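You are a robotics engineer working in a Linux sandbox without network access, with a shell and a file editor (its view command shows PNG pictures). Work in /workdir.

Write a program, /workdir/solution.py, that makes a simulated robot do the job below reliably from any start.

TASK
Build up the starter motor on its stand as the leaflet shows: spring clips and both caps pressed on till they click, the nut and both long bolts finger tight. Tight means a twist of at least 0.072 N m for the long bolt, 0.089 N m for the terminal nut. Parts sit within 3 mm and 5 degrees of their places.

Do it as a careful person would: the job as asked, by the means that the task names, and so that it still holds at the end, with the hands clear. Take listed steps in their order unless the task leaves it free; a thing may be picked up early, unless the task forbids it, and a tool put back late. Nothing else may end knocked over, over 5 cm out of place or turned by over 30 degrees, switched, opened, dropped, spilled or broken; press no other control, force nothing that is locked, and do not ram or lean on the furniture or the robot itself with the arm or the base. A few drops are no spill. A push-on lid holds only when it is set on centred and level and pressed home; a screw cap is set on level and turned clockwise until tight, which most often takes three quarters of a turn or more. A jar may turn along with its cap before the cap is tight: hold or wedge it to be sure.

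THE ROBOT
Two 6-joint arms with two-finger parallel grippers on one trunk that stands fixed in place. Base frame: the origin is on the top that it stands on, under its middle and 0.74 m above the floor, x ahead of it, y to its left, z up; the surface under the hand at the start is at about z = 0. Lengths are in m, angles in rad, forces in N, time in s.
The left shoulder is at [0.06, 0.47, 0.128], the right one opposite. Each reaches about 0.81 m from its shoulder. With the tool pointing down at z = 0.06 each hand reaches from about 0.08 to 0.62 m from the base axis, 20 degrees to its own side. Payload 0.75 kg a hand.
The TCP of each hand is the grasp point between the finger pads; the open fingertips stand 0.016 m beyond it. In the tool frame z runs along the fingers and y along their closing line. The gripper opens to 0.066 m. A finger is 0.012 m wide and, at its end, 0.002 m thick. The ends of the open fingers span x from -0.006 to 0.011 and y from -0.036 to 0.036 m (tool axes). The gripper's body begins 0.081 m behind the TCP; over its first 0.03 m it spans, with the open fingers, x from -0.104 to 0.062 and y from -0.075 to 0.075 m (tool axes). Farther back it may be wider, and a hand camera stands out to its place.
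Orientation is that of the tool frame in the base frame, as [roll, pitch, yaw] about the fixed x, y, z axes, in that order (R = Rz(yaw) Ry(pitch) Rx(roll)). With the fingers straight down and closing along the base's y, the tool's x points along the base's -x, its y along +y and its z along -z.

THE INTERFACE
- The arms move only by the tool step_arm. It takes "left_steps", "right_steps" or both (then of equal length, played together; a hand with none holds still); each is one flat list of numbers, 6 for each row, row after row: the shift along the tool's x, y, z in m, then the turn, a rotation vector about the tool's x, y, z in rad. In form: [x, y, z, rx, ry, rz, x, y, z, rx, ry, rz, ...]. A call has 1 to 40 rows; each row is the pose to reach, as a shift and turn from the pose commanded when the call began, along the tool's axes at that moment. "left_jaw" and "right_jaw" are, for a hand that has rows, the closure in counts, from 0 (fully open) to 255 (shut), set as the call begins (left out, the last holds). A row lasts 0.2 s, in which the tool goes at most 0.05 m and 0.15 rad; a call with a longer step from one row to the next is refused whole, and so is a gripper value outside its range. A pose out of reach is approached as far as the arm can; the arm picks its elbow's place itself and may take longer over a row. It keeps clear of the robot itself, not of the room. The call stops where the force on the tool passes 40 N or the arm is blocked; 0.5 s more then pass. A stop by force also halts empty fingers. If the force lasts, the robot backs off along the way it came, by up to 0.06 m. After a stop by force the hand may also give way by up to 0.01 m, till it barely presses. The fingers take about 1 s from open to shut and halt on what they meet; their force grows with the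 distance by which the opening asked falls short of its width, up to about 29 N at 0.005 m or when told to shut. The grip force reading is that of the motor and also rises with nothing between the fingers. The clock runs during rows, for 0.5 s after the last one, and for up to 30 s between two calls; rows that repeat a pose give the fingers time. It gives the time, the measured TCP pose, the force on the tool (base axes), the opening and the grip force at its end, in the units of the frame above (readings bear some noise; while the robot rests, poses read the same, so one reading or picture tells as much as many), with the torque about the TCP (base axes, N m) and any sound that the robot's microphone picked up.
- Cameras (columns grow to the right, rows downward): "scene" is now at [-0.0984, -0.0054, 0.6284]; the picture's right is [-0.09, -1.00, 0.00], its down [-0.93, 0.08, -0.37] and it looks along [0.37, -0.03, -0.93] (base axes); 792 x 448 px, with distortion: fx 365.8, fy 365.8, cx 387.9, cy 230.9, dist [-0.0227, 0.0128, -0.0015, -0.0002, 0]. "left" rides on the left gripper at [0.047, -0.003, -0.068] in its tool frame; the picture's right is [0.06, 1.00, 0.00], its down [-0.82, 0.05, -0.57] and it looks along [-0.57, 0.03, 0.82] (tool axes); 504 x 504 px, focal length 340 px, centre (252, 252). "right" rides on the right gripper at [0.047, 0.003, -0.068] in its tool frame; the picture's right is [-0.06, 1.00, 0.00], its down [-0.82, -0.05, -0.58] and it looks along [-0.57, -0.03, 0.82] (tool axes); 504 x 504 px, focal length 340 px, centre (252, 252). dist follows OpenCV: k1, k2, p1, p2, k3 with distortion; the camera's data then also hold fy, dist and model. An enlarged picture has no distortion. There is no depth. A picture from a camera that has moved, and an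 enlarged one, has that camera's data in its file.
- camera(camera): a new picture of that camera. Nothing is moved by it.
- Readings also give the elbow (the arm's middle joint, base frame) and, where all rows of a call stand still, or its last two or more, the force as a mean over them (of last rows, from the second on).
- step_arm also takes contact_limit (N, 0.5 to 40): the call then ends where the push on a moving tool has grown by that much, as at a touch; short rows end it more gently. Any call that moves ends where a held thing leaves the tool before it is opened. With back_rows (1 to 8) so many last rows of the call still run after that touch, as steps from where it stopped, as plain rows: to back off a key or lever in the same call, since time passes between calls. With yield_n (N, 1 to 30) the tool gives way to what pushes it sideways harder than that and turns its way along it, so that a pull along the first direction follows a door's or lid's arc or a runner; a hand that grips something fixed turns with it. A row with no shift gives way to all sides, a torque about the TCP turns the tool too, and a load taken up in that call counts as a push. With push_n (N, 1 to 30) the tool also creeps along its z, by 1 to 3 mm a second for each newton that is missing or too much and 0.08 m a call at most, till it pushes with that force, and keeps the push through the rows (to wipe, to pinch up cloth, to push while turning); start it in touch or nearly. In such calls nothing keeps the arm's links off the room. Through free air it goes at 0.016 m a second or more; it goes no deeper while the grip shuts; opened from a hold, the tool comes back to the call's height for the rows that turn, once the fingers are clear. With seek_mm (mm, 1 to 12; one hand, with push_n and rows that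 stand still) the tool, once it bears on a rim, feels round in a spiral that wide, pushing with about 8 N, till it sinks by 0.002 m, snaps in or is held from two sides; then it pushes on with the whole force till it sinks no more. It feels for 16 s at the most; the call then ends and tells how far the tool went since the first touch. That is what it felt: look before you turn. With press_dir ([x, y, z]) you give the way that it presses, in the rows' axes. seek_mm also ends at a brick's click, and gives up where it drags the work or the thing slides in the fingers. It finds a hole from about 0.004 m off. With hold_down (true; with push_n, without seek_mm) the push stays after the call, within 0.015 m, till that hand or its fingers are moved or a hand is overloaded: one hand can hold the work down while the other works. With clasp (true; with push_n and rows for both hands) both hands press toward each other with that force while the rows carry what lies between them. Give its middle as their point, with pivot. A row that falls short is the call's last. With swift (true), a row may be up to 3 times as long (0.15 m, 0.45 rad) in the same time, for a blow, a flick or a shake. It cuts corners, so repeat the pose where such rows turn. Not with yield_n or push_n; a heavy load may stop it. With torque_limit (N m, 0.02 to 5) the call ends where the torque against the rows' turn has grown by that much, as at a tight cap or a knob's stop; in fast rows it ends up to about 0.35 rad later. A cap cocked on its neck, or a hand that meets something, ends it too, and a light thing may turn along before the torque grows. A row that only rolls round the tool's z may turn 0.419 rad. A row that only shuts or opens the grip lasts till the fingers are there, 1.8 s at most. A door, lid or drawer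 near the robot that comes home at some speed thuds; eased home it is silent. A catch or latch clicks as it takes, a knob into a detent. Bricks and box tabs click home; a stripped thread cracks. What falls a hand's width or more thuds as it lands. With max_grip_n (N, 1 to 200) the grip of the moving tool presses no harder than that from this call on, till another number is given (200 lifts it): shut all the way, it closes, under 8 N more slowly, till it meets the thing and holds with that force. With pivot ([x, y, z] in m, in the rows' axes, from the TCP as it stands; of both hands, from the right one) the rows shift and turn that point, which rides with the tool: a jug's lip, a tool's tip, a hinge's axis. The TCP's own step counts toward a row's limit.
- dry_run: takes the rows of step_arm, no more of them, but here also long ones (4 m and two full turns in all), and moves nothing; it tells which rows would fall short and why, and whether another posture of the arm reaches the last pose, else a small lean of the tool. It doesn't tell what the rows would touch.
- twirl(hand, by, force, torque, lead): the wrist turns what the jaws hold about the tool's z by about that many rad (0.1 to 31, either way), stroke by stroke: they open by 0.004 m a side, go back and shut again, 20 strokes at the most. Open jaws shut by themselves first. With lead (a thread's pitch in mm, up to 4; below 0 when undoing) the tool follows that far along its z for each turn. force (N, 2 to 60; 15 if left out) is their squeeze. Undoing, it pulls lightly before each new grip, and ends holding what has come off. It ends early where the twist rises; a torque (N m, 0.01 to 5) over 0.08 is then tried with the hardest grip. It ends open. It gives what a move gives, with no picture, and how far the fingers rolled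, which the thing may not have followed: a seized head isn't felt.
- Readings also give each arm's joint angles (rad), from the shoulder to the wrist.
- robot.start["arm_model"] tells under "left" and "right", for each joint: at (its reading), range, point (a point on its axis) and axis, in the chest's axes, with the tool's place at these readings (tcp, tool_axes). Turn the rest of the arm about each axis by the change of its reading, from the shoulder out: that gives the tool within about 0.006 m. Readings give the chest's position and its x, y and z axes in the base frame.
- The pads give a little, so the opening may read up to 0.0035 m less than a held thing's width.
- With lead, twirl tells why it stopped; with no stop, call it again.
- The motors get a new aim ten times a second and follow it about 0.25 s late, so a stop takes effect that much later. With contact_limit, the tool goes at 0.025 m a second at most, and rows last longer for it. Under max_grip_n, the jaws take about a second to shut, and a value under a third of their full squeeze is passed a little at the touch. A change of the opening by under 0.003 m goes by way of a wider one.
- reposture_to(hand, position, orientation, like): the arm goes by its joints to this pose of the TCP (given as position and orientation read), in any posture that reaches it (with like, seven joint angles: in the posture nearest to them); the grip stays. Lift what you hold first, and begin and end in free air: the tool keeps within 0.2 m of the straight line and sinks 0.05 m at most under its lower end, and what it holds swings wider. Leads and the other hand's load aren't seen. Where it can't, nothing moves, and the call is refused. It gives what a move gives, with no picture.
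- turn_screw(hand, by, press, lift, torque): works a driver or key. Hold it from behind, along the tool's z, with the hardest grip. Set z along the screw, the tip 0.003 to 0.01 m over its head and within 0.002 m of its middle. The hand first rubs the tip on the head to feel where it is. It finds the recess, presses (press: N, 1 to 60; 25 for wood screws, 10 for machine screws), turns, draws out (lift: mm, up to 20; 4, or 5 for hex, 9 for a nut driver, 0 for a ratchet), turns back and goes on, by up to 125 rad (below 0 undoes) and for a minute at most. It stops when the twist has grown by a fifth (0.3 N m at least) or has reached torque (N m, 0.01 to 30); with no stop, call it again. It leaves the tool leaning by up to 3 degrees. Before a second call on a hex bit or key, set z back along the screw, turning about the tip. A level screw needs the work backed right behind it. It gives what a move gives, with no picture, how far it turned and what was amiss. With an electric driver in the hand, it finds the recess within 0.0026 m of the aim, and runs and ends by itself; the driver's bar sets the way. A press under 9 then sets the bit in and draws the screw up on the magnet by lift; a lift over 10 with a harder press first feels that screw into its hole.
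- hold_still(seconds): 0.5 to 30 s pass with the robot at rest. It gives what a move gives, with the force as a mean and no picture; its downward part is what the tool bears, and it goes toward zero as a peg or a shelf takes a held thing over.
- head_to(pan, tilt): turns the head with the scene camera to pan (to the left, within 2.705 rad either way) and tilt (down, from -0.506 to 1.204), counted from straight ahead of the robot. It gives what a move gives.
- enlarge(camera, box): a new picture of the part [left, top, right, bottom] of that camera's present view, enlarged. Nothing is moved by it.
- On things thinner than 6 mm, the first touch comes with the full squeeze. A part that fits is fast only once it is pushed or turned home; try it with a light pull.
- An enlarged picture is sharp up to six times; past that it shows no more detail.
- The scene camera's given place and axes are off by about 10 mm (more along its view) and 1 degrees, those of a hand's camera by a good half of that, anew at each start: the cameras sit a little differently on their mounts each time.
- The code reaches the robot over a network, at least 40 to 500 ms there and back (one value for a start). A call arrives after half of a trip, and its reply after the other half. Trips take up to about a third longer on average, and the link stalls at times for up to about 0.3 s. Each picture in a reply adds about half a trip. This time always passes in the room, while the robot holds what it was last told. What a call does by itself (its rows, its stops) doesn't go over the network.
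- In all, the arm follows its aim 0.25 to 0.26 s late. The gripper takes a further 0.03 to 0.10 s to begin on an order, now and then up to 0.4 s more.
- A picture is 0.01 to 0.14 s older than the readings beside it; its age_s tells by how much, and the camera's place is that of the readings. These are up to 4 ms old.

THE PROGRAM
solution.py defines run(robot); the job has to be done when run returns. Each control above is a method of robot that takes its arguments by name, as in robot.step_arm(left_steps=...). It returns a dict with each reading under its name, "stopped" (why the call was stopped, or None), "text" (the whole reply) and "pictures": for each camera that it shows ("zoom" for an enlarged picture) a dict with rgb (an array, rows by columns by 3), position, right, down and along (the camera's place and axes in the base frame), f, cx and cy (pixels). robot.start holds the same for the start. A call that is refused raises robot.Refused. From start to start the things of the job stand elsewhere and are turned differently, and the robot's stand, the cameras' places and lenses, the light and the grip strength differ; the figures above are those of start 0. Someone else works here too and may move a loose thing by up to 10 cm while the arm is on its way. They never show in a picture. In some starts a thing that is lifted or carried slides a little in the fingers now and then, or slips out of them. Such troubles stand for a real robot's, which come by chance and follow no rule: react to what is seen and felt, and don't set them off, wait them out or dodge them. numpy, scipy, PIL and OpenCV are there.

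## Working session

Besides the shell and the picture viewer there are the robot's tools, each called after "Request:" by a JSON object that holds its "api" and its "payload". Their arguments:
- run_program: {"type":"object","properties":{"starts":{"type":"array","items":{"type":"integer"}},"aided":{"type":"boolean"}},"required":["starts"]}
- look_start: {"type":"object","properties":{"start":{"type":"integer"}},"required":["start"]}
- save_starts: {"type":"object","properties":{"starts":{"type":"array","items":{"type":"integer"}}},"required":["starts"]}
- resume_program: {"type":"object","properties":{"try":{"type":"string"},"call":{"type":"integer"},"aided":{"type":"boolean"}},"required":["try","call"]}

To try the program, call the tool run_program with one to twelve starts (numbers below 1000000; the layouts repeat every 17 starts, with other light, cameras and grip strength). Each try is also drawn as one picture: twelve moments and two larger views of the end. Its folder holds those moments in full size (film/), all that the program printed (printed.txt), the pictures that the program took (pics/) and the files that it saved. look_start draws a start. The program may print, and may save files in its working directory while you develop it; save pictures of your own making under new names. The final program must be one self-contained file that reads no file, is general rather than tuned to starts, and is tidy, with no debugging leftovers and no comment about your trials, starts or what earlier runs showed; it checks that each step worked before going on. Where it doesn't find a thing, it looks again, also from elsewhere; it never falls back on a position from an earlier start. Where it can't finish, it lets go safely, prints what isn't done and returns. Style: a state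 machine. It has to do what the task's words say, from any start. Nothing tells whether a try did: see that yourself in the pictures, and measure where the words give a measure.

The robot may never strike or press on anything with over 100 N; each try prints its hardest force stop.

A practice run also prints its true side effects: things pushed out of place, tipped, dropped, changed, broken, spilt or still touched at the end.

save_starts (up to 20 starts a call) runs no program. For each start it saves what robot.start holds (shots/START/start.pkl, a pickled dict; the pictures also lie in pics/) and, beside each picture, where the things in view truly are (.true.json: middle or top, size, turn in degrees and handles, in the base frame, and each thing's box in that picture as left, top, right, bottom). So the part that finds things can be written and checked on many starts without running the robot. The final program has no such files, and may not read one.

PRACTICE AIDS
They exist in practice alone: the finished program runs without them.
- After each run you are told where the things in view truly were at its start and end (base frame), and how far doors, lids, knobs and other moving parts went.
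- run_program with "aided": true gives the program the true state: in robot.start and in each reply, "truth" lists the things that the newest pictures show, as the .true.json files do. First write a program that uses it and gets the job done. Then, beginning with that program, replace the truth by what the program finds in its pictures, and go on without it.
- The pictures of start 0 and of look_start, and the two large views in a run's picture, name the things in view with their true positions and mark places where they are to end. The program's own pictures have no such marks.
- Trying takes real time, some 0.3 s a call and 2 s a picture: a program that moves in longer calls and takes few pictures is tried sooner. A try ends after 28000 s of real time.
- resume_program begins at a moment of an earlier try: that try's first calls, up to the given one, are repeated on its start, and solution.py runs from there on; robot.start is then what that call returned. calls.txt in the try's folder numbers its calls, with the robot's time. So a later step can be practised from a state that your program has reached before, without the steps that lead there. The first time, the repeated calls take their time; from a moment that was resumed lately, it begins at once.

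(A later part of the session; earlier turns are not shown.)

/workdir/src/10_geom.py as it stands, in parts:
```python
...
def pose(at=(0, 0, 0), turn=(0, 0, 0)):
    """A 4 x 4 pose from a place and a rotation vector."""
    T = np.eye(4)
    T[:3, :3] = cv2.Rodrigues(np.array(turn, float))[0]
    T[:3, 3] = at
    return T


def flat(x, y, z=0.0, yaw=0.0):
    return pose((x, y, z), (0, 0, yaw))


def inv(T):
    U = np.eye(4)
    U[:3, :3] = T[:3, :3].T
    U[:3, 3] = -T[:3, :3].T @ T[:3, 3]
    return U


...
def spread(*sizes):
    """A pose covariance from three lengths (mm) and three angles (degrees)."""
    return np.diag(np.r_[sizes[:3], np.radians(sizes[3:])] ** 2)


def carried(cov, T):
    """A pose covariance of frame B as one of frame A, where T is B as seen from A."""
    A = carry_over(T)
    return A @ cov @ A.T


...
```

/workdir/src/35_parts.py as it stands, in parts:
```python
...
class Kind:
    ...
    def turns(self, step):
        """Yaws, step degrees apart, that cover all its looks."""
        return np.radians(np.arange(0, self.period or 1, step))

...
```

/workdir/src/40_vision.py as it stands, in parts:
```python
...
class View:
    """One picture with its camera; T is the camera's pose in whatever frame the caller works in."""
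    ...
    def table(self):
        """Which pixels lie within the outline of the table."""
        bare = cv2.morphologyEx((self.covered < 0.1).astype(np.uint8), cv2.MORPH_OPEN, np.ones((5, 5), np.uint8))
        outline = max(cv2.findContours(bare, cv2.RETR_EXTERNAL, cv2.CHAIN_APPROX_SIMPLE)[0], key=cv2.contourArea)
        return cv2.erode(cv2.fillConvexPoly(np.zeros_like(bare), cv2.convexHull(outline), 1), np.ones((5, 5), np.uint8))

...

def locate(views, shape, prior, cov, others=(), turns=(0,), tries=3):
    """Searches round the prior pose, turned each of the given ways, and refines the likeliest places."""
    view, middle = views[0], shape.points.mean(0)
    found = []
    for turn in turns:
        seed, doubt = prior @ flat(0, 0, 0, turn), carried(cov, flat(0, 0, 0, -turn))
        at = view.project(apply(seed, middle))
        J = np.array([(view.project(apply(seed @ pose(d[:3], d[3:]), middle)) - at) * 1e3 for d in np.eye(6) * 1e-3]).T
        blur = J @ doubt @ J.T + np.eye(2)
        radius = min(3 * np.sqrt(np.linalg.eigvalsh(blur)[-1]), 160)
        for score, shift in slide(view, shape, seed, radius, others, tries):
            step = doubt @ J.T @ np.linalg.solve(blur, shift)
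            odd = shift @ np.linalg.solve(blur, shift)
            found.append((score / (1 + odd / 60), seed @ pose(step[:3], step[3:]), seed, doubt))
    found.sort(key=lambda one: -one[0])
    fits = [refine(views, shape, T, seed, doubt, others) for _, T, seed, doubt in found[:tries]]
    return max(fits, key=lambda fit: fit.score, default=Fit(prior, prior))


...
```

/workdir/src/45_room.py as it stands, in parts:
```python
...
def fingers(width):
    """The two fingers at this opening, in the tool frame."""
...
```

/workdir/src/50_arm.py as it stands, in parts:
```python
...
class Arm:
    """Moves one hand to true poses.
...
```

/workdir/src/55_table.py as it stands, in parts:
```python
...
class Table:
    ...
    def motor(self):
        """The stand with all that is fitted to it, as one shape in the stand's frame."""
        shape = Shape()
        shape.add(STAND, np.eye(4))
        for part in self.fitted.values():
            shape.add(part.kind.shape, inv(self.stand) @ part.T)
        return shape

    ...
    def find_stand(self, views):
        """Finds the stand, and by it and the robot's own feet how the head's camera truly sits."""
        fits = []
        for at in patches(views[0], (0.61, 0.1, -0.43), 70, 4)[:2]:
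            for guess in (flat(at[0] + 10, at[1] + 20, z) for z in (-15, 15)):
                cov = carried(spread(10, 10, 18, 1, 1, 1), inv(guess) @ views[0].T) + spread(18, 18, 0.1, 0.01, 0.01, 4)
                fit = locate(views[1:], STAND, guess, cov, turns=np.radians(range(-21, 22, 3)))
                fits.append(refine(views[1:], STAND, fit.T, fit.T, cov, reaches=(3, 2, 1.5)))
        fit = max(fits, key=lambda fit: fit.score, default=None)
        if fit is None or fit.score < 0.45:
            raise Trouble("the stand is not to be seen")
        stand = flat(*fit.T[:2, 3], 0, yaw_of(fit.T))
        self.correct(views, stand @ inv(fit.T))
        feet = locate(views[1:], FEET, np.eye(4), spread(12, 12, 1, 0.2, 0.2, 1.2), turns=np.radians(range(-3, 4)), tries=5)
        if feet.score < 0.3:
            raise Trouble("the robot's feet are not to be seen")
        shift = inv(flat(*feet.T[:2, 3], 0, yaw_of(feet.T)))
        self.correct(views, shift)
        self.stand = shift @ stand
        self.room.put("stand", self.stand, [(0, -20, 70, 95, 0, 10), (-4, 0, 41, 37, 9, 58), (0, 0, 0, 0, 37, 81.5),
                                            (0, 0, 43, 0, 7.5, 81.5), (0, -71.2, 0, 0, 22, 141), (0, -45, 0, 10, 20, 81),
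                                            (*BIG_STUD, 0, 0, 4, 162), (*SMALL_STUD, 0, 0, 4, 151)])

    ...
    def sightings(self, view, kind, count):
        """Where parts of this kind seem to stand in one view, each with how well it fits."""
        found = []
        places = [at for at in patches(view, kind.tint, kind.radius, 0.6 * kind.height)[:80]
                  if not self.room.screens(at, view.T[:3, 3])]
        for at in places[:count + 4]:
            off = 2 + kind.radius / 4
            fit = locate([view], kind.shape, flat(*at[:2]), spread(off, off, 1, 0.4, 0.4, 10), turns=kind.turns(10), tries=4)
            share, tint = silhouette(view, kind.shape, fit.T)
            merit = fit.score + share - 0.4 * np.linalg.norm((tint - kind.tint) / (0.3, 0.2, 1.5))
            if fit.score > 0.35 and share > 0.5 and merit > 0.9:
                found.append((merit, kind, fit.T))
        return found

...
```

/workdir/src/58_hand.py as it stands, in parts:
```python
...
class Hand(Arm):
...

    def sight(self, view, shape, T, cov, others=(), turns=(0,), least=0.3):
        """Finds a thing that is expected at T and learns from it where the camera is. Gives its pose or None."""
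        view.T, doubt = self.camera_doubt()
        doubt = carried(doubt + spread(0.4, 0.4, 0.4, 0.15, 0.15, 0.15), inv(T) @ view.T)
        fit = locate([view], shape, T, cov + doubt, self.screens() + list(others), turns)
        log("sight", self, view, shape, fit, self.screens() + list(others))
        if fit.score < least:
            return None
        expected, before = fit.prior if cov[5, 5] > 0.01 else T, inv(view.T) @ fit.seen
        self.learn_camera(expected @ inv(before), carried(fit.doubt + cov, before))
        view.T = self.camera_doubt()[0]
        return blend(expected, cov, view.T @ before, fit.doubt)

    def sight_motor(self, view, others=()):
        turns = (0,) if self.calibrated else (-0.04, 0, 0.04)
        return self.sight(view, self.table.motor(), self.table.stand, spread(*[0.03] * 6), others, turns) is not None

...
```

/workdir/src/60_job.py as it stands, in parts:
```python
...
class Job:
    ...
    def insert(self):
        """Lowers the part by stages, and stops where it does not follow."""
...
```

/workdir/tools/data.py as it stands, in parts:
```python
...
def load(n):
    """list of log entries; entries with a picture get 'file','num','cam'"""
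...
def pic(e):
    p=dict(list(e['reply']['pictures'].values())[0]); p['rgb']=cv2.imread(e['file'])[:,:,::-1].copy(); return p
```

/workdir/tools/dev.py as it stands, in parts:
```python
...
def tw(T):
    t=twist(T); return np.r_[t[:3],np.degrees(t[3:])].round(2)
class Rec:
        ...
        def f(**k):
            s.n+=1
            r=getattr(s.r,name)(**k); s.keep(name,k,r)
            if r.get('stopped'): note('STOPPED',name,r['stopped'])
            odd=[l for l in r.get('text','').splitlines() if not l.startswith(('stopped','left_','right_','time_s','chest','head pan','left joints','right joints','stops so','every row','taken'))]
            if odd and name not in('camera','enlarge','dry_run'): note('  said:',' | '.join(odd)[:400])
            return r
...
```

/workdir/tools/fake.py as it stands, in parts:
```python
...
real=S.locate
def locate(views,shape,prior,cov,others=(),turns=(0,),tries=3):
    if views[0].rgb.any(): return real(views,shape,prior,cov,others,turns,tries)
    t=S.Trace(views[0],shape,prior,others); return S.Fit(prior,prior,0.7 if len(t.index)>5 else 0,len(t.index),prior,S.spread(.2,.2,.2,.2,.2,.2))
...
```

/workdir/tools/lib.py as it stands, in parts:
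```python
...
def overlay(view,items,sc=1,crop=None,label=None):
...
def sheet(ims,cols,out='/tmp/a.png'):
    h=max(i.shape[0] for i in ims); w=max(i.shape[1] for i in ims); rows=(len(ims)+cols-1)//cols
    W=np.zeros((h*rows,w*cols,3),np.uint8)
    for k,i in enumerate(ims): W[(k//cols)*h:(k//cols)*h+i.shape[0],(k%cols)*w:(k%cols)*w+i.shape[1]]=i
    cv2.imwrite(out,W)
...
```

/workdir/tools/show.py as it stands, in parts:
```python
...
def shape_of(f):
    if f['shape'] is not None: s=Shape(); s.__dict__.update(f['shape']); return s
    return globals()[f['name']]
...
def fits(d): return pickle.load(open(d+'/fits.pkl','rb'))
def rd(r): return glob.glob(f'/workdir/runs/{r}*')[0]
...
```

```bash
cd /workdir && ls tools runs && cat tools/mk.py tools/n.sh tools/ck.py tools/fakes.sh tools/fake.py tools/calls.py
```

```text
runs:
002_start0
003_start0
004_start0
005_start0
006_start0
007_start0
008_start0
009_start0
010_start0
011_start1
011_start11
011_start13
011_start2
011_start3
011_start5
011_start7
011_start9
012_start0
013_start0
014_start0
015_start0
015_start1
015_start2
015_start3
016_start1
017_start1
018_start1
019_start1
020_start17
020_start21
020_start23
020_start25
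021_start17

tools:
ba.py
build.sh
calls.py
ck.py
data.py
dev.py
dev0.py
dim_armature.pkl
dim_bolt.pkl
dim_brush.pkl
dim_cap.pkl
dim_clip.pkl
dim_collar.pkl
dim_cover.pkl
dim_holder.pkl
dim_housing.pkl
dim_nut.pkl
dim_pinion.pkl
dim_plate.pkl
dim_rack.pkl
dim_red.pkl
fake.py
fakes.sh
fitpart.py
kin.py
lagfit.py
lib.py
mk.py
models.py
mont.py
n.sh
parts.py
pp.py
rec.py
servo.py
show.py
surv.py
"""mk.py [--stop N] [--resume rundir call] [--extra file]: development build"""
import sys,glob,pickle,base64
a=sys.argv[1:]; src=''.join(open(f).read() for f in sorted(glob.glob('/workdir/src/[1-6]*.py')))+open('/workdir/tools/dev.py').read()
if '--stop' in a: src+=f"STOP=lambda job,state: len(STEPS)-len(job.todo)>={a[a.index('--stop')+1]}\n"
if '--resume' in a:
    d,n=a[a.index('--resume')+1:][:2]; d=glob.glob(f'/workdir/runs/{d}*')[0]; ck=pickle.load(open(d+'/ck.pkl','rb')); st,k,b=ck[int(n)]
    src+=f"RESUME=({n},{st!r},{base64.b64encode(b)!r})\n"; print(d,n,st,k)
if '--extra' in a: src+=open(a[a.index('--extra')+1]).read()
open('/workdir/solution.py','w').write(src)
#!/bin/bash
# n.sh run [from] [to]: the gist of a run's notes
awk -v a=${2:-0} -v b=${3:-99999} '!($1 ~ /^[0-9]+$/) || ($1>=a && $1<=b)' /workdir/runs/$1*/note.txt | grep -v "sight motor\|sight HOLDER\|sight ARMA\|sight COVER\| guard \| grip [0-9-]\|GRASP\|BRING\|RELEASE\|VERIFY\|BOOK\|INSERT\|ALIGN\|APPROACH\|BACK_OFF\|  said" | sed 's/ ±.*//; s/  */ /g; s/\[ /[/g; s/ *$//' | cut -c1-150 | awk '{n=$1; if(n==p){$1=""; printf " |%s",$0} else printf "\n%s",$0; p=n} END{print ""}'
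"""load a checkpoint offline"""
import sys,os; sys.path.insert(0,'/workdir/tools')
from lib import *
import io,zlib
def job_at(run,n):
    d=glob.glob(f'/workdir/runs/{run}*')[0]; st,k,b=pickle.load(open(d+'/ck.pkl','rb'))[n]
    class Un(pickle.Unpickler):
        def persistent_load(s,p): return None if p[0]=='robot' else STEPS[p[1]] if p[0]=='step' else globals()[p[1]]
    return Un(io.BytesIO(zlib.decompress(b))).load()
#!/bin/bash
cd /workdir; printf "%s\n" "$@" | xargs -P2 -I{} sh -c 'python tools/fake.py {} > /tmp/f{}.txt 2>&1'
for n in "$@"; do echo "$n: $(tail -n 2 /tmp/f$n.txt | paste -sd' ')"; grep -h "CHOOSE\|grips\|trouble" /tmp/fake$n/note.txt | cut -c1-100 | paste -sd' ' | sed 's/[0-9]* \[/\n[/g' | grep -v "grips 1[23]\.[0-9] [0-9.]* [0-9.]* True $" | grep grips\\\|trouble; done
"""kinematic stand-in for dry-running the job offline (reach errors, typos): fake.py START"""
import sys,pickle,json,numpy as np,os,time
sys.path.insert(0,'/workdir'); sys.path.insert(0,'/workdir/tools'); N=int(sys.argv[1]); os.makedirs(f'/tmp/fake{N}',exist_ok=True); os.chdir(f'/tmp/fake{N}')
from data import load,pic
import solution as S
from scipy.spatial.transform import Rotation
real=S.locate
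def locate(views,shape,prior,cov,others=(),turns=(0,),tries=3):
    if views[0].rgb.any(): return real(views,shape,prior,cov,others,turns,tries)
    t=S.Trace(views[0],shape,prior,others); return S.Fit(prior,prior,0.7 if len(t.index)>5 else 0,len(t.index),prior,S.spread(.2,.2,.2,.2,.2,.2))
S.locate=locate
S.HOOK=lambda job: globals().update(JOB=job)
class F:
    Refused=RuntimeError
    def __init__(s):
        s.start=pickle.load(open(f'/workdir/shots/{N}/start.pkl','rb')); s.pics=[pic(e) for e in load(f'/workdir/runs/011_start{N}') if 'file' in e]; s.k=0
        s.A={h:S.Arm(s,h,None) for h in('left','right')}; s.r=dict(s.start); s.cmd={h:a.command for h,a in s.A.items()}; s.r['time_s']=0
    def step_arm(s,**k):
        for h,a in s.A.items():
            if h+'_steps' in k:
                st=np.reshape(k[h+'_steps'],(-1,6)); d=np.diff(np.vstack([np.zeros(6),st]),axis=0)
                assert len(st)<=40 and np.linalg.norm(d[:,:3],axis=1).max()<=.05 and np.linalg.norm(d[:,3:],axis=1).max()<=(.15 if st[:,:5].any() else .419),'row too long'
                for r in st:
                    T=s.cmd[h]@S.pose(r[:3]*1e3,r[3:]); q=a.solve(T,a.q); a.q=a.q if q is None else q
                s.cmd[h]=T; H=JOB.hands[h]; a.q=a.q-H.lag(a.q,H.heading); s.r['text']='heard: snap'; s.r['stopped']='torque' if 'torque_limit' in k and np.random.rand()<.4 else None; s.r[h+'_wrist_torque']=[0,0,.22]; T=a.chain(a.q)[0]; s.r['time_s']+=0.8+0.2*len(st)
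                s.r[h+'_position']=T[:3,3]/1e3; s.r[h+'_orientation']=Rotation.from_matrix(T[:3,:3]).as_euler('xyz'); s.r[h+'_joint angles']=np.insert(a.q,2,0)
                if h+'_jaw' in k: s.r[h+'_width']=max(0.066*(1-k[h+'_jaw']/255),(JOB.grip.width if JOB.grip and JOB.part and not JOB.step.torque else JOB.part.kind.width if JOB.part else 0)/1e3)
        return dict(s.r,pictures={})
    def camera(s,camera,name=None):
        if camera=='scene': p=s.pics[s.k%3]; s.k+=1
        else:
            p=dict(s.start['pictures'][camera]); a=s.A[camera]; T=a.chain(a.q)[0]@a.lens; p.update(position=T[:3,3]/1e3,right=T[:3,0],down=T[:3,1],along=T[:3,2]); p['rgb']=p['rgb']*0
        s.r['time_s']+=0.5
        return dict(stopped=None,text='',pictures={name or camera:p})
    def enlarge(s,camera,box): return s.camera(camera,'zoom')
    def dry_run(s,**k): return dict(stopped=None,text='every row is in reach')
    def reposture_to(s,hand,position,orientation,like): s.cmd[hand]=S.pose(np.array(position)*1e3,Rotation.from_euler('xyz',orientation).as_rotvec()); return dict(s.r,stopped=None,pictures={})
    def __getattr__(s,n): return lambda **k: dict(s.r,pictures={})
t=time.time(); S.run(F()); print(len(S.LOG),'calls',round(time.time()-t),'s')
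"""calls.py run from to: readings of each call"""
import sys; sys.path.insert(0,'/workdir/tools')
from data import *
d=glob.glob(f'/workdir/runs/{sys.argv[1]}*')[0]; a,b=int(sys.argv[2]),int(sys.argv[3]); key=sys.argv[4] if len(sys.argv)>4 else None
np.set_printoptions(precision=1,suppress=True)
for e in pickle.load(open(d+'/log.pkl','rb')):
    if a<=e['n']<=b:
        r=e['reply']; k=e['args']; s='left' if any('left' in str(x) for x in list(k)+[k.get('hand'),k.get('camera')]) else 'right'
        o=[e['n'],e['call'][:6],len(k.get(s+'_steps',[]))//6,k.get(s+'_jaw','')]
        if s+'_position' in r: o+=[r['time_s'],np.array(r[s+'_position'])*1e3,'F',np.array(r[s+'_ft_force']),'w',round(r[s+'_width']*1e3,1),'g',r[s+'_grip_force']]
        if key: o+=[(np.round(np.array(t['centre'])*1e3).tolist(),[round(1e3*z) for z in t['foot_top_z']],t['yaw'],t['tilt']) for t in r.get('truth',[]) if key in t['name']]
        o+=[l for l in r.get('text','').splitlines() if 'heard' in l]+[r.get('stopped') or '']
        print(*o)
```

```bash
cd /workdir && cat tools/dev.py tools/lib.py tools/show.py tools/data.py tools/surv.py
```

```text
# ---------------------------------------------------------------- development only
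import pickle, time, traceback, io, base64, zlib
np.set_printoptions(precision=1,suppress=True,linewidth=200)
LOG=[]; FITS=[]; SERVO=[]; CK={}; NOTE=open('note.txt','w'); CTX={'job':None,'t':0}
NAMES={id(v):k for k,v in list(globals().items()) if isinstance(v,(Shape,Kind))}
def note(*a):
    print(LOG[-1]['n'] if LOG else 0,*a,file=NOTE); NOTE.flush()
def tw(T):
    t=twist(T); return np.r_[t[:3],np.degrees(t[3:])].round(2)
class Rec:
    def __init__(s,robot,n=0): s.r=robot; s.start=robot.start; s.n=n; s.Refused=robot.Refused; s.keep('start',{},robot.start)
    def keep(s,name,k,r):
        e={a:b for a,b in r.items() if a not in('pictures','arm_model')}
        e['pictures']={c:{a:b for a,b in p.items() if a!='rgb'} for c,p in r.get('pictures',{}).items()}
        CTX['t']=r.get('time_s',CTX['t'])
        if 'truth' in r: CTX['truth']=r['truth']
        LOG.append(dict(n=s.n,call=name,args=dict(k),reply=e,wall=time.time()))
    def __getattr__(s,name):
        def f(**k):
            s.n+=1
            r=getattr(s.r,name)(**k); s.keep(name,k,r)
            if r.get('stopped'): note('STOPPED',name,r['stopped'])
            odd=[l for l in r.get('text','').splitlines() if not l.startswith(('stopped','left_','right_','time_s','chest','head pan','left joints','right joints','stops so','every row','taken'))]
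            if odd and name not in('camera','enlarge','dry_run'): note('  said:',' | '.join(odd)[:400])
            return r
        return f
def fmt(x):
    if isinstance(x,np.ndarray): return str(tw(x) if x.shape==(4,4) else x)
    if isinstance(x,(float,np.floating)): return f'{x:.1f}'
    if isinstance(x,list): return str([getattr(k,'name',k) for k in x])
    return str(x)
def truth_of(job,T):
    """nearest true thing, in the stand's frame of this run"""
    if not CTX.get('truth'): return ''
    W=job.table.stand@inv(flat(185.5,5))
    t=min(CTX['truth'],key=lambda t:np.linalg.norm(apply(W,(t['centre'][0]*1e3,t['centre'][1]*1e3,t['foot_top_z'][0]*1e3))-T[:3,3]))
    return f"TRUE {t['name'][-8:]} {np.array(t['centre'][:2])*1e3-(185.5,5)} z{[round(1e3*z) for z in t['foot_top_z']]} yaw {t['yaw']} tilt {t['tilt']}"
def log(what,who,*a):
    if what in('sight','held','fingers'):
        view,shape,fit,others=a; nm=NAMES.get(id(shape),'fingers' if what=='fingers' else 'motor')
        FITS.append(dict(n=LOG[-1]['n'],what=what,name=nm,cam=view.T.copy(),shape=shape if nm in('motor','fingers') else None,fit=dict(fit.__dict__),others=[(NAMES.get(id(o),who.width),U,g) for o,U,g in others]))
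        if FITS[-1]['shape'] is not None: FITS[-1]['shape']=dict(shape.__dict__)
        d=inv(fit.prior)@fit.T
        note('   ',what,nm,round(fit.score,2),fit.count,tw(d),'±',np.sqrt(np.diag(fit.doubt))[:5]*[1,1,1,57,57] if fit.doubt is not None else '')
    elif what=='follow':
        start,path,push,rest,moved=a; SERVO.append(dict(n=LOG[-1]['n'],side=who.side,start=start,path=np.array(path),push=push,rest=rest,moved=moved,heading=who.heading.copy(),q=who.q.copy(),qc=who.solve(who.command,who.q),load=who.loads(who.q),part=who.part.kind.name if who.part else None,rise=who.chain(who.q)[2][2],trim=who.trim.copy()))
    elif what=='verify':
        seat,T,seen=a; S=who.table.stand
        note(' ',what,'felt',tw(inv(flat(*seat[:3,3]))@T@inv(flat(0,0,0,yaw_of(seat)))),'seen',None if seen is None else tw(inv(flat(*seat[:3,3]))@seen@inv(flat(0,0,0,yaw_of(seat)))),truth_of(who,T))
    elif what=='part':
        note(' ',what,tw(inv(a[0])@a[1]),(inv(who.table.stand)@a[1])[:3,3],round(np.degrees(yaw_of(a[1]))),truth_of(who,a[1]))
    else: note(' ',what,*map(fmt,a))
class Pk(pickle.Pickler):
    def persistent_id(s,o):
        if isinstance(o,Rec): return ('robot',0)
        if isinstance(o,type) and globals().get(o.__name__) is o: return ('name',o.__name__)
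        if isinstance(o,(Kind,Shape)) and id(o) in NAMES: return ('name',NAMES[id(o)])
        if isinstance(o,Step): return ('step',STEPS.index(o))
def checkpoint(job,state):
    b=io.BytesIO(); Pk(b).dump(job); CK[job.robot.n]=(state.__name__,len(STEPS)-len(job.todo),zlib.compress(b.getvalue()))
    note(f"[{CTX['t']:.0f}s]",state.__name__.upper(),job.todo[0].kind.name if job.todo and state.__name__=='choose' else '')
    if STOP(job,state.__name__): raise SystemExit
    if state.__name__=='choose': save()
def save(): pickle.dump(LOG,open('log.pkl','wb')); pickle.dump(SERVO,open('servo.pkl','wb')); pickle.dump(FITS,open('fits.pkl','wb')); pickle.dump(CK,open('ck.pkl','wb'))
def restore(blob,robot):
    class Un(pickle.Unpickler):
        def persistent_load(s,p): return robot if p[0]=='robot' else STEPS[p[1]] if p[0]=='step' else globals()[p[1]]
    return Un(io.BytesIO(zlib.decompress(blob))).load()
def run(robot):
    try:
        if RESUME:
            n,state,blob=RESUME; job=restore(base64.b64decode(blob),Rec(robot,n)); HOOK(job); job.run(getattr(job,state))
        else:
            job=Job(Rec(robot)); HOOK(job); job.run(job.prepare)
    except SystemExit: pass
    except Exception: note(traceback.format_exc()); print(traceback.format_exc()[-600:])
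    finally: save()
RESUME=None
STOP=lambda job,state: False
HOOK=lambda job: None
"""offline access to the sources"""
import glob,sys
sys.path.insert(0,'/workdir/tools')
from data import *
for _f in sorted(glob.glob('/workdir/src/[0-6]*.py')):
    exec(compile(open(_f).read(),_f,'exec'))
def overlay(view,items,sc=1,crop=None,label=None):
    im=cv2.resize(view.rgb[:,:,::-1],None,fx=sc,fy=sc,interpolation=cv2.INTER_CUBIC).copy()
    cols=[(0,255,255),(255,0,255),(255,255,0),(0,255,0),(0,128,255)]
    allp=[]
    for k,it in enumerate(items):
        sh,T=it[:2]; t=Trace(view,sh,T,it[2] if len(it)>2 else ())
        for p in t.pixels:
            q=(p+0.5)*sc-0.5; x,y=int(round(q[0])),int(round(q[1])); im[y:y+1+(sc>1.9),x:x+1+(sc>1.9)]=cols[k%5]
        allp.append(t.pixels)
    if crop is not None:
        c=(np.vstack(allp[:1]).mean(0)*sc).astype(int) if len(allp[0]) else np.array(im.shape[1::-1])//2
        x=int(np.clip(c[0]-crop//2,0,max(0,im.shape[1]-crop))); y=int(np.clip(c[1]-crop//2,0,max(0,im.shape[0]-crop))); im=im[y:y+crop,x:x+crop].copy()
    if label: cv2.putText(im,str(label),(3,14),0,0.45,(255,255,255),1)
    return im
def sheet(ims,cols,out='/tmp/a.png'):
    h=max(i.shape[0] for i in ims); w=max(i.shape[1] for i in ims); rows=(len(ims)+cols-1)//cols
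    W=np.zeros((h*rows,w*cols,3),np.uint8)
    for k,i in enumerate(ims): W[(k//cols)*h:(k//cols)*h+i.shape[0],(k%cols)*w:(k%cols)*w+i.shape[1]]=i
    cv2.imwrite(out,W)
def tw(T): 
    t=twist(T); return np.r_[t[:3],np.degrees(t[3:])].round(2)
"""show.py run calls... [--sc 2] [--crop 400] [--only NAME] [--raw]: pictures with the fits drawn in"""
import sys; sys.path.insert(0,'/workdir/tools')
from lib import *
def opt(a,name,default,f=float):
    if name in a: i=a.index(name); v=f(a[i+1]); del a[i:i+2]; return v
    return default
def shape_of(f):
    if f['shape'] is not None: s=Shape(); s.__dict__.update(f['shape']); return s
    return globals()[f['name']]
def others_of(f): return [(globals()[o] if isinstance(o,str) else fingers(o),U,g) for o,U,g in f['others']]
def fits(d): return pickle.load(open(d+'/fits.pkl','rb'))
def rd(r): return glob.glob(f'/workdir/runs/{r}*')[0]
if __name__=='__main__':
    a=sys.argv[1:]; sc=opt(a,'--sc',1.0); crop=opt(a,'--crop',None,int); only=opt(a,'--only',None,str); cols=opt(a,'--cols',3,int); raw='--raw' in a; a=[x for x in a if x!='--raw']
    ims=[]
    for x in a:
        if '_' in x: d=rd(x); L={e['n']:e for e in load(d)}; F=fits(d); continue
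        n=int(x); v=View(pic(L[n])); ff=[f for f in F if f['n']==n and (only is None or f['name']==only)]
        im=cv2.resize(v.rgb[:,:,::-1],None,fx=sc,fy=sc,interpolation=cv2.INTER_CUBIC).copy(); c=None
        for k,f in enumerate(ff):
            v.T=f['cam']; t=Trace(v,shape_of(f),f['fit']['T'],others_of(f))
            if c is None and len(t.pixels): c=t.pixels.mean(0)*sc
            for p in t.pixels*(not raw):
                q=np.round((p+0.5)*sc-0.5).astype(int); im[q[1]:q[1]+1+(sc>1.9),q[0]:q[0]+1+(sc>1.9)]=[(0,255,255),(255,0,255),(255,255,0),(0,255,0)][k%4]
        if crop:
            c=np.array([252,270])*sc if c is None else c; x0,y0=np.clip(c-crop/2,0,np.array(im.shape[1::-1])-crop).astype(int); im=im[y0:y0+crop,x0:x0+crop].copy()
        cv2.putText(im,str(n),(3,14),0,0.45,(255,255,255),1); ims.append(im)
    sheet(ims,min(cols,len(ims)))
import pickle,glob,json,os,numpy as np,cv2
np.set_printoptions(precision=4,suppress=True,linewidth=200)
def rundir(n): return glob.glob(f'/workdir/runs/{int(n):03d}_*')[0]
def load(n):
    """list of log entries; entries with a picture get 'file','num','cam'"""
    d=n if isinstance(n,str) else rundir(n)
    L=pickle.load(open(d+'/log.pkl','rb'))
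    fs=sorted([f for f in glob.glob(d+'/pics/*.png') if not os.path.basename(f).startswith('000')],key=lambda f:int(os.path.basename(f).split('_')[0]))
    E=[e for e in L if e['call'] in('camera','enlarge')]
    if len(E)!=len(fs): print('mismatch',len(E),len(fs))
    for e,f in zip(E[::-1],fs[::-1]):
        e['file']=f; e['num']=int(os.path.basename(f).split('_')[0]); e['cam']=e['args']['camera']
    return L
def pic(e):
    p=dict(list(e['reply']['pictures'].values())[0]); p['rgb']=cv2.imread(e['file'])[:,:,::-1].copy(); return p
"""survey check on stored pictures: surv.py rundir..."""
import sys; sys.path.insert(0,'/workdir/tools')
from lib import *
import json,re
log=lambda *a:None
class R:
    def __init__(s,d): s.pics=[pic(e) for e in load(d) if 'file' in e and e['cam']=='scene'][:3]; s.k=0
    def camera(s,camera,name='scene'): s.k+=1; return dict(pictures={name:s.pics[(s.k-1)%3]})
    def enlarge(s,camera,box): return s.camera(camera,'zoom')
real=Table.sightings; M={}
def sightings(self,view,kind,count):
    f=real(self,view,kind,count); M.setdefault(kind,[]).extend(f); return f
Table.sightings=sightings
for a in sys.argv[1:]:
  for d in sorted(glob.glob(f'/workdir/runs/{a}*')):
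    M.clear(); t=Table(R(d)); miss=t.survey([s.kind for s in STEPS]); N=int(re.search(r'start(\d+)',d)[1])%17
    th=json.load(open(f'/workdir/shots/{N}/pics/000_scene.true.json'))['things']
    err=[(round(min(np.linalg.norm(np.array(x['centre'][:2])*1e3-p.T[:2,3]) for p in t.loose if p.kind.name in x['name']),1),x['name']) for x in th if any(p.kind.name in x['name'] for p in t.loose)]
    good=[];bad=[]
    for p in t.loose:
        ms=[m for m,k,T in M.get(p.kind,[]) if np.linalg.norm((T-p.T)[:2,3])<4]
        if ms: good.append((round(max(ms),2),p.kind.name))
    for k,f in M.items():
        bad+=[(round(m,2),k.name,[p.kind.name for p in t.loose if np.linalg.norm((T-p.T)[:2,3])<20]) for m,k,T in f if not any(p.kind is k and np.linalg.norm((T-p.T)[:2,3])<4 for p in t.loose)]
    print(d[-12:],'miss',[k.name for k in miss],'err',max(err),'weak',[(float(a),b) for a,b in sorted(good)[:2]],'false',[(float(a),b,c) for a,b,c in sorted(bad)[::-1][:2]])
```

View /workdir/start0/pics/000_scene.png

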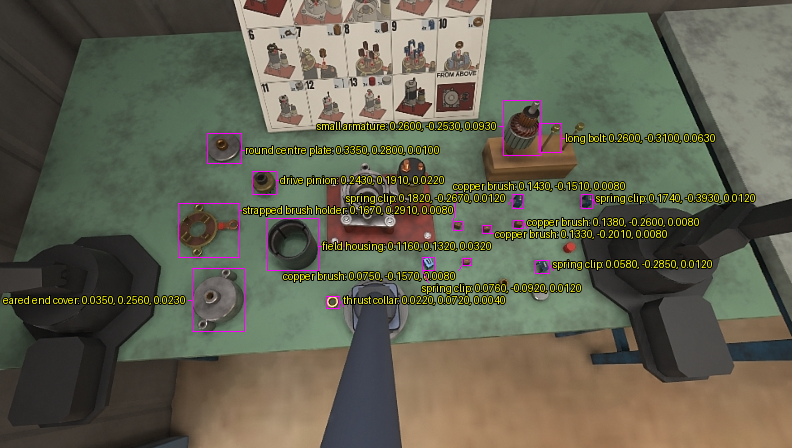

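```bash
cd /workdir
grep -h "fingers" runs/0{15,16,17,18,19,20}*/note.txt | cut -c1-110; python - <<'E'
import sys; sys.path.insert(0,'/workdir/tools')
from show import *
d=rd('020_start25'); print([ (f['n'],f['fit']['score']) for f in fits(d) if f['what']=='fingers'])
E
```

```text
10     fingers fingers 0.95 110 [ 1.5 -4.5  6.1  0.7  0.3 -0.2] ± [0.1 0.1 0.2 0.2 0.2]
17     fingers fingers 0.85 110 [ 0.   0.   0.1  0.1  0.  -0.1] ± [0.1 0.1 0.2 0.2 0.2]
105     fingers fingers 0.93 110 [-2.3  2.2  1.  -0.1 -0.2 -0.5] ± [0.1 0.1 0.2 0.2 0.2]
112     fingers fingers 0.92 110 [-0.1 -0.   0.   0.   0.   0. ] ± [0.1 0.1 0.2 0.2 0.2]
217   said: fingers rolled: 6.929 | strokes: 7
218   said: fingers rolled: 0.052 | strokes: 3
219   said: fingers rolled: 0.279 | strokes: 2 | stopped: the grip shut on nothing
10     fingers fingers 0.82 110 [-2.  -7.4  3.4 -0.1  0.1 -0.7] ± [0.1 0.1 0.2 0.2 0.2]
17     fingers fingers 0.81 110 [-0.   0.5  1.3  0.  -0.   1. ] ± [0.1 0.1 0.2 0.2 0.2]
112     fingers fingers 0.94 111 [-1.5 -4.1 -4.5 -0.3  0.6  0.1] ± [0.1 0.1 0.2 0.2 0.2]
119     fingers fingers 0.88 112 [-0.1  0.1  0.  -0.1  0.   0.1] ± [0.1 0.1 0.2 0.2 0.2]
230   said: fingers rolled: 2.827 | strokes: 5
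231   said: stopped: the force on the tool changed by as much as was asked; the commanded pose is now the meas
232   said: fingers rolled: 0.0 | strokes: 0 | stopped: the jaws are shut, and hold nothing
10     fingers fingers 0.91 110 [ 1.6 -5.4 -0.9  0.5 -0.1  0.4] ± [0.1 0.1 0.2 0.2 0.2]
16     fingers fingers 0.93 110 [-0.1 -0.   0.   0.  -0.  -0. ] ± [0.1 0.1 0.2 0.2 0.2]
104     fingers fingers 0.95 110 [ 2.9 -2.   3.3  0.6  0.1 -0.2] ± [0.1 0.1 0.2 0.2 0.2]
111     fingers fingers 0.93 110 [-0.1  0.   0.  -0.   0.   0. ] ± [0.1 0.1 0.2 0.2 0.2]
213   said: fingers rolled: 5.044 | strokes: 6
214   said: stopped: the force on the tool changed by as much as was asked; the commanded pose is now the meas
215   said: fingers rolled: 0.0 | strokes: 0 | stopped: the jaws are shut, and hold nothing
10     fingers fingers 0.53 110 [ 1.9 -1.7  3.8  0.5  0.2 -0.1] ± [0.1 0.2 0.4 0.3 0.3]
16     fingers fingers 0.5 110 [ 0.2  0.  -0.1  0.  -0.   0.1] ± [0.2 0.6 1.2 0.6 0.3]
10     fingers fingers 0.81 111 [-3.7 -8.2  2.3  0.1  0.5 -0.7] ± [0.1 0.1 0.2 0.2 0.2]
16     fingers fingers 0.83 110 [-0.   0.4  1.3  0.1 -0.   1. ] ± [0.1 0.1 0.2 0.2 0.2]
90     fingers fingers 0.92 111 [-1.4 -1.  -4.  -0.7 -0.4 -0.8] ± [0.1 0.1 0.2 0.2 0.2]
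97     fingers fingers 0.89 111 [ 0.   0.1  0.  -0.   0.   0.1] ± [0.1 0.1 0.2 0.2 0.2]
11     fingers fingers 0.68 110 [-1.2  1.3  1.2 -0.3  0.5  0.1] ± [0.1 0.1 0.2 0.2 0.2]
17     fingers fingers 0.65 110 [-0.1 -0.1  0.   0.   0.   0. ] ± [0.2 0.3 0.4 0.3 0.2]
94     fingers fingers 0.96 110 [ 0.   1.6  1.4 -0.2  0.2  0.1] ± [0.1 0.1 0.2 0.2 0.2]
101     fingers fingers 0.94 110 [-0.1  0.1  0.1 -0.   0.   0. ] ± [0.1 0.1 0.2 0.2 0.2]
10     fingers fingers 0.83 111 [-1.4 -7.  -3.   0.4  0.2 -0.2] ± [0.1 0.1 0.2 0.2 0.2]
16     fingers fingers 0.92 111 [-0.1 -0.  -0.   0.   0.   0. ] ± [0.1 0.1 0.2 0.2 0.2]
10     fingers fingers 0.73 112 [-4.6  0.2 -5.8  1.2 -0.3  2.9] ± [0.1 0.1 0.2 0.2 0.2]
17     fingers fingers 0.6 112 [ 0.3  0.2 -0.2  0.1 -0.   0. ] ± [0.1 0.1 0.2 0.2 0.3]
26   trouble the fingers missed the drive pinion
41   trouble the fingers missed the drive pinion
[(10, 0.729798781713035), (17, 0.6009279229126748)]
```

```bash
cd /workdir && grep -l "0.53 110\|0.68 110\|0.82 110\|0.81 111" runs/0*/note.txt; python - <<'E'
import sys; sys.path.insert(0,'/workdir/tools')
from show import *
ims=[]
for r,n in (('020_start25',10),('020_start21',11),('015_start1',10),('015_start3',10)):
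    d=rd(r); L={e['n']:e for e in load(d)}; f=[f for f in fits(d) if f['n']==n and f['what']=='fingers'][0]
    v=View(pic(L[n]),f['cam']); im=overlay(v,[(shape_of(f),f['fit']['T'])],sc=2,label=r)
    ims.append(im[430:830])
sheet(ims,1)
E
```

```text
runs/015_start1/note.txt
runs/015_start3/note.txt
runs/020_start17/note.txt
runs/020_start21/note.txt
```

View /tmp/a.png

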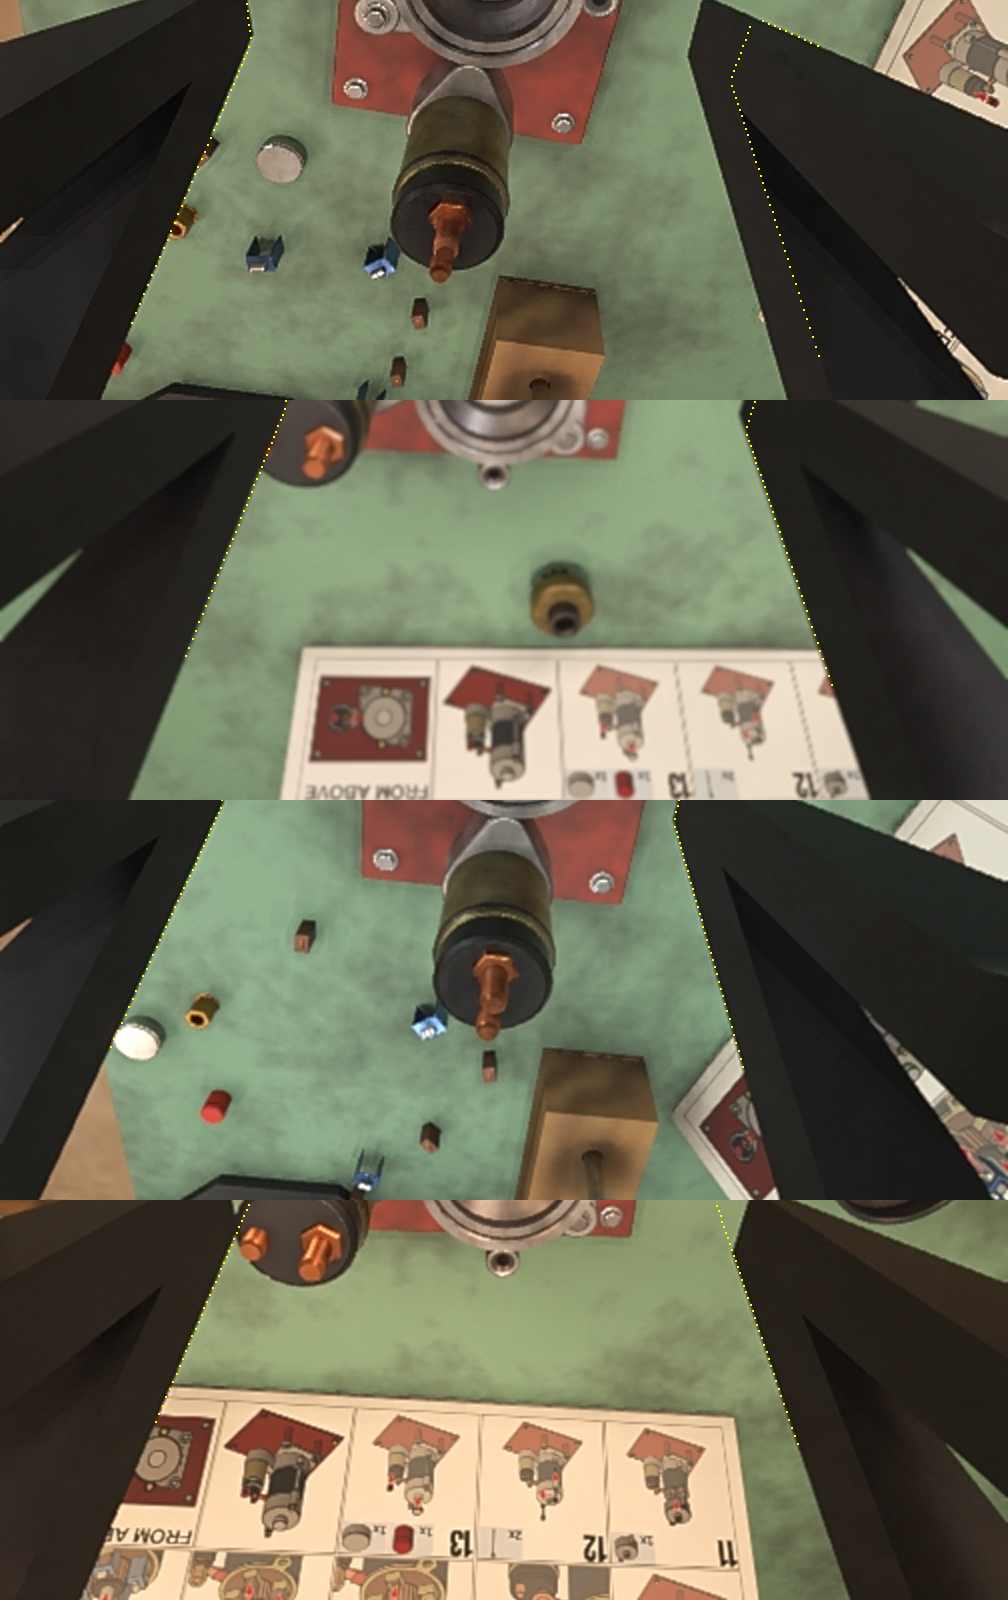

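```bash
cd /workdir && cp -r src /tmp/src_ctx4 && python - <<'E'
import re
def sub(f,a,b,n=1):
    s=open(f).read(); assert s.count(a)>=1,(f,a); open(f,'w').write(s.replace(a,b) if n==0 else s.replace(a,b,n))
sub('src/10_geom.py','''def inv(T):''','''def turns(degrees):
    return [flat(0, 0, 0, yaw) for yaw in np.radians(degrees)]


def inv(T):''')
sub('src/40_vision.py','''def locate(views, shape, prior, cov, others=(), turns=(0,), tries=3):
    """Searches round the prior pose, turned each of the given ways, and refines the likeliest places."""
    view, middle = views[0], shape.points.mean(0)
    found = []
    for turn in turns:
        seed, doubt = prior @ flat(0, 0, 0, turn), carried(cov, flat(0, 0, 0, -turn))
''','''def locate(views, shape, prior, cov, others=(), ways=(np.eye(4),), tries=3):
    """Searches round the prior pose, changed each of the given ways, and refines the likeliest places."""
    view, middle = views[0], shape.points.mean(0)
    found = []
    for way in ways:
        seed, doubt = prior @ way, carried(cov, inv(way))
''')
sub('src/35_parts.py','''        return np.radians(np.arange(0, self.period or 1, step))''','''        return turns(range(0, self.period or 1, step))''')
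sub('src/55_table.py','turns=np.radians(','ways=turns(',0)
sub('src/55_table.py','turns=kind.turns','ways=kind.turns',0)
sub('src/58_hand.py','others=(), turns=(0,), least','others=(), ways=(np.eye(4),), least')
sub('src/58_hand.py','list(others), turns)','list(others), ways)')
sub('src/58_hand.py','''        turns = (0,) if self.calibrated else (-0.04, 0, 0.04)
        return self.sight(view, self.table.motor(), self.table.stand, spread(*[0.03] * 6), others, turns) is not None''','''        ways = turns((0,) if self.calibrated else (-2.3, 0, 2.3))
        return self.sight(view, self.table.motor(), self.table.stand, spread(*[0.03] * 6), others, ways) is not None''')
sub('tools/fake.py','turns=(0,),tries=3):\n    if views[0].rgb.any(): return real(views,shape,prior,cov,others,turns,tries)','ways=(np.eye(4),),tries=3):\n    if views[0].rgb.any(): return real(views,shape,prior,cov,others,ways,tries)')
E
cat > tools/sub.py <<'E'
def sub(f,a,b,n=1):
    f=f if '/' in f else __import__('glob').glob(f'/workdir/src/{f}*')[0]
    s=open(f).read(); assert s.count(a)>=1,(f,a); assert n==0 or s.count(a)==1,('many',f,a); open(f,'w').write(s.replace(a,b))
E
cat > /tmp/t1.py <<'E'
import sys,time; sys.path.insert(0,'/workdir/tools')
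from show import *
cases=[]
for N in range(17):
    st=pickle.load(open(f'/workdir/shots/{N}/start.pkl','rb'))
    for side in('left','right'):
        class R: start=st
        a=Arm(R,side,None); cases.append((f'{N}{side[0]}',View(st['pictures'][side],a.lens),a.width))
for d in sorted(glob.glob('/workdir/runs/015*')+glob.glob('/workdir/runs/020*')):
    L={e['n']:e for e in load(d)}; lens={}
    for f in fits(d):
        if f['what']=='fingers':
            s=L[f['n']]['cam']; lens.setdefault(s,f['cam']); cases.append((d[-11:]+s[0],View(pic(L[f['n']]),lens[s]),66))
for name,v,w in cases:
    cov=carried(np.diag([4.0**2]*3+[1e-4]*3),v.T)
    t=time.time(); old=locate([v],fingers(w),np.eye(4),cov)
    along=v.T[:3,2]
    ways=[pose(along*d,along*r) for d in range(-9,10,3) for r in(-0.015,0.015)]
    new=locate([v],fingers(w),np.eye(4),cov,ways=ways,tries=6)
    ways=[pose(along*d) for d in range(-9,10,3)]
    n2=locate([v],fingers(w),np.eye(4),cov,ways=ways,tries=5)
    print(name,round(old.score,2),round(new.score,2),round(n2.score,2),tw(new.seen),np.abs(tw(inv(new.seen)@n2.seen)).max())
E
python /tmp/t1.py
```

```text
0l 0.73 0.84 0.84 [ 1.47 -4.59  6.2   0.61  0.42 -0.32] 0.0
0r 0.92 0.92 0.92 [-2.29  2.29  0.98 -0.08 -0.08 -0.45] 0.0
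1l 0.81 0.94 0.94 [-1.9  -6.89  4.8   0.36  0.19  0.62] 0.0
1r 0.93 0.93 0.93 [-1.51 -4.02 -4.56 -0.25  0.56  0.15] 0.0
2l 0.86 0.86 0.86 [ 1.56 -5.47 -0.83  0.53 -0.05  0.41] 0.0
2r 0.94 0.94 0.94 [ 2.86 -1.92  3.21  0.65  0.08 -0.11] 0.0
3l 0.58 0.8 0.8 [ 0.   -1.51 -6.9   0.93  0.27  0.3 ] 0.01
3r 0.93 0.93 0.93 [-0.19 -4.11  1.   -0.05 -0.04 -0.31] 0.0
4l 0.67 0.93 0.93 [-2.37  2.32  4.75 -0.39 -0.06  0.91] 0.01
4r 0.92 0.92 0.92 [ 0.36  6.5  -1.57 -0.28 -0.49  0.2 ] 0.0
5l 0.93 0.93 0.93 [-0.27  1.9   1.92  0.12  0.32  0.01] 0.01
5r 0.93 0.93 0.93 [-0.44  6.24  2.67 -0.97  0.61 -0.21] 0.0
6l 0.74 0.74 0.74 [-0.51 -0.05  0.12  0.5   0.37 -0.37] 0.01
6r 0.67 0.94 0.94 [-7.14 -4.11  6.47 -0.1  -0.19 -0.14] 0.0
7l 0.93 0.93 0.93 [ 3.24 -0.59  6.6  -0.13  0.16 -0.14] 0.01
7r 0.93 0.93 0.93 [-0.87  4.18  3.83  0.28 -0.01 -0.35] 0.0
8l 0.49 0.92 0.92 [ 5.85 -1.43 -5.13  0.12  0.49 -0.23] 0.0
8r 0.56 0.89 0.89 [ 2.33 -3.15 -5.59  0.07 -0.03  0.36] 0.0
9l 0.76 0.82 0.82 [ 1.58  2.34 -2.03  0.05  0.4   1.02] 0.0
9r 0.67 0.95 0.95 [-6.75  2.71  4.8  -0.27  0.16 -0.58] 0.01
10l 0.82 0.82 0.82 [-0.62 -0.32  2.27  0.43 -0.86 -0.45] 0.01
10r 0.59 0.92 0.92 [ 1.91  7.05 -4.93 -0.32  0.    0.01] 0.0
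11l 0.62 0.71 0.71 [-5.49  9.52 -2.5   1.04 -0.03  2.66] 0.01
11r 0.64 0.92 0.92 [-4.77 -3.81  4.21 -0.63  0.02  0.13] 0.0
12l 0.67 0.9 0.9 [-6.54 -5.38 12.9   0.3   0.54  0.73] 0.03
12r 0.92 0.92 0.92 [4.66 5.88 1.72 0.03 0.42 0.52] 0.0
13l 0.69 0.95 0.95 [-1.41  1.75  5.1   0.4   0.05  0.59] 0.01
13r 0.67 0.9 0.9 [-8.23 -2.97  5.93 -0.03  0.5  -0.33] 0.0
14l 0.58 0.86 0.86 [-1.62  0.79 -8.48  0.16  0.44  0.76] 0.0
14r 0.94 0.94 0.94 [ 7.18  2.64  7.78 -0.65  0.5  -0.39] 0.0
15l 0.65 0.87 0.87 [-0.54  1.89  5.96  0.16  0.31  0.2 ] 0.0
15r 0.66 0.95 0.95 [-1.67 -0.96 11.44  0.13  0.77 -0.59] 0.01
16l 0.65 0.75 0.75 [-3.63 -0.58  2.26  0.28  0.57  0.9 ] 0.0
16r 0.94 0.94 0.94 [-9.17 -0.5  -1.98 -0.53  0.08 -0.28] 0.01
/015_start0l 0.95 0.95 0.95 [ 1.43 -4.49  6.27  0.69  0.29 -0.17] 0.0
/015_start0l 0.87 0.87 0.87 [ 1.37 -4.46  6.32  0.77  0.58 -0.16] 0.0
/015_start0r 0.93 0.93 0.93 [-2.28  2.24  1.03 -0.09 -0.19 -0.53] 0.0
/015_start0r 0.92 0.92 0.92 [-2.28  2.31  1.01  0.08 -0.15 -0.41] 0.0
/015_start1l 0.82 0.94 0.94 [-1.95 -6.8   4.98  0.48  0.16  0.78] 0.0
/015_start1l 0.85 0.85 0.85 [-2.03 -6.76  5.01  0.57  0.34  0.81] 0.0
/015_start1r 0.94 0.94 0.94 [-1.7  -4.11 -4.16 -0.34  0.7   0.05] 0.01
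/015_start1r 0.89 0.89 0.89 [-1.73 -4.13 -4.14 -0.34  0.8   0.07] 0.0
/015_start2l 0.91 0.91 0.91 [ 1.52 -5.41 -0.76  0.54 -0.14  0.47] 0.0
/015_start2l 0.93 0.93 0.93 [ 1.52 -5.46 -0.71  0.49 -0.24  0.4 ] 0.0
/015_start2r 0.95 0.95 0.95 [ 2.79 -1.97  3.41  0.66  0.06 -0.16] 0.0
/015_start2r 0.93 0.93 0.93 [ 2.79 -1.97  3.41  0.68  0.05 -0.13] 0.01
/015_start3l 0.53 0.92 0.92 [-0.1  -1.44 -6.8   0.96  0.32  0.39] 0.0
/015_start3l 0.58 0.94 0.94 [-0.11 -1.47 -6.73  0.9   0.2   0.33] 0.01
020_start17l 0.81 0.95 0.95 [-3.61 -7.56  3.77  0.72  0.55  0.84] 0.0
020_start17l 0.59 0.86 0.86 [-3.63 -7.62  3.89  0.68  0.43  0.8 ] 0.01
020_start17r 0.92 0.92 0.92 [-1.54 -1.07 -3.76 -0.71 -0.36 -0.82] 0.0
020_start17r 0.9 0.9 0.9 [-1.59 -1.03 -3.68 -0.63 -0.17 -0.72] 0.0
020_start21l 0.68 0.87 0.87 [-0.7   1.29  4.88 -0.36  0.41 -0.04] 0.01
020_start21l 0.92 0.92 0.92 [-0.74  1.38  4.74 -0.16  0.41  0.25] 0.01
020_start21r 0.96 0.96 0.96 [ 0.16  1.65  1.14 -0.27  0.2   0.07] 0.0
020_start21r 0.94 0.94 0.94 [ 0.14  1.69  1.15 -0.18  0.32  0.12] 0.01
020_start23l 0.83 0.84 0.83 [-1.48 -7.01 -2.86  0.4   0.24 -0.18] 0.02
020_start23l 0.93 0.93 0.93 [-1.54 -6.99 -2.82  0.49  0.23 -0.06] 0.0
020_start25l 0.72 0.94 0.94 [-8.24 -3.54  3.7   0.47 -0.12  0.28] 0.0
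020_start25l 0.73 0.85 0.85 [-8.27 -3.53  3.75  0.5  -0.04  0.29] 0.0
```

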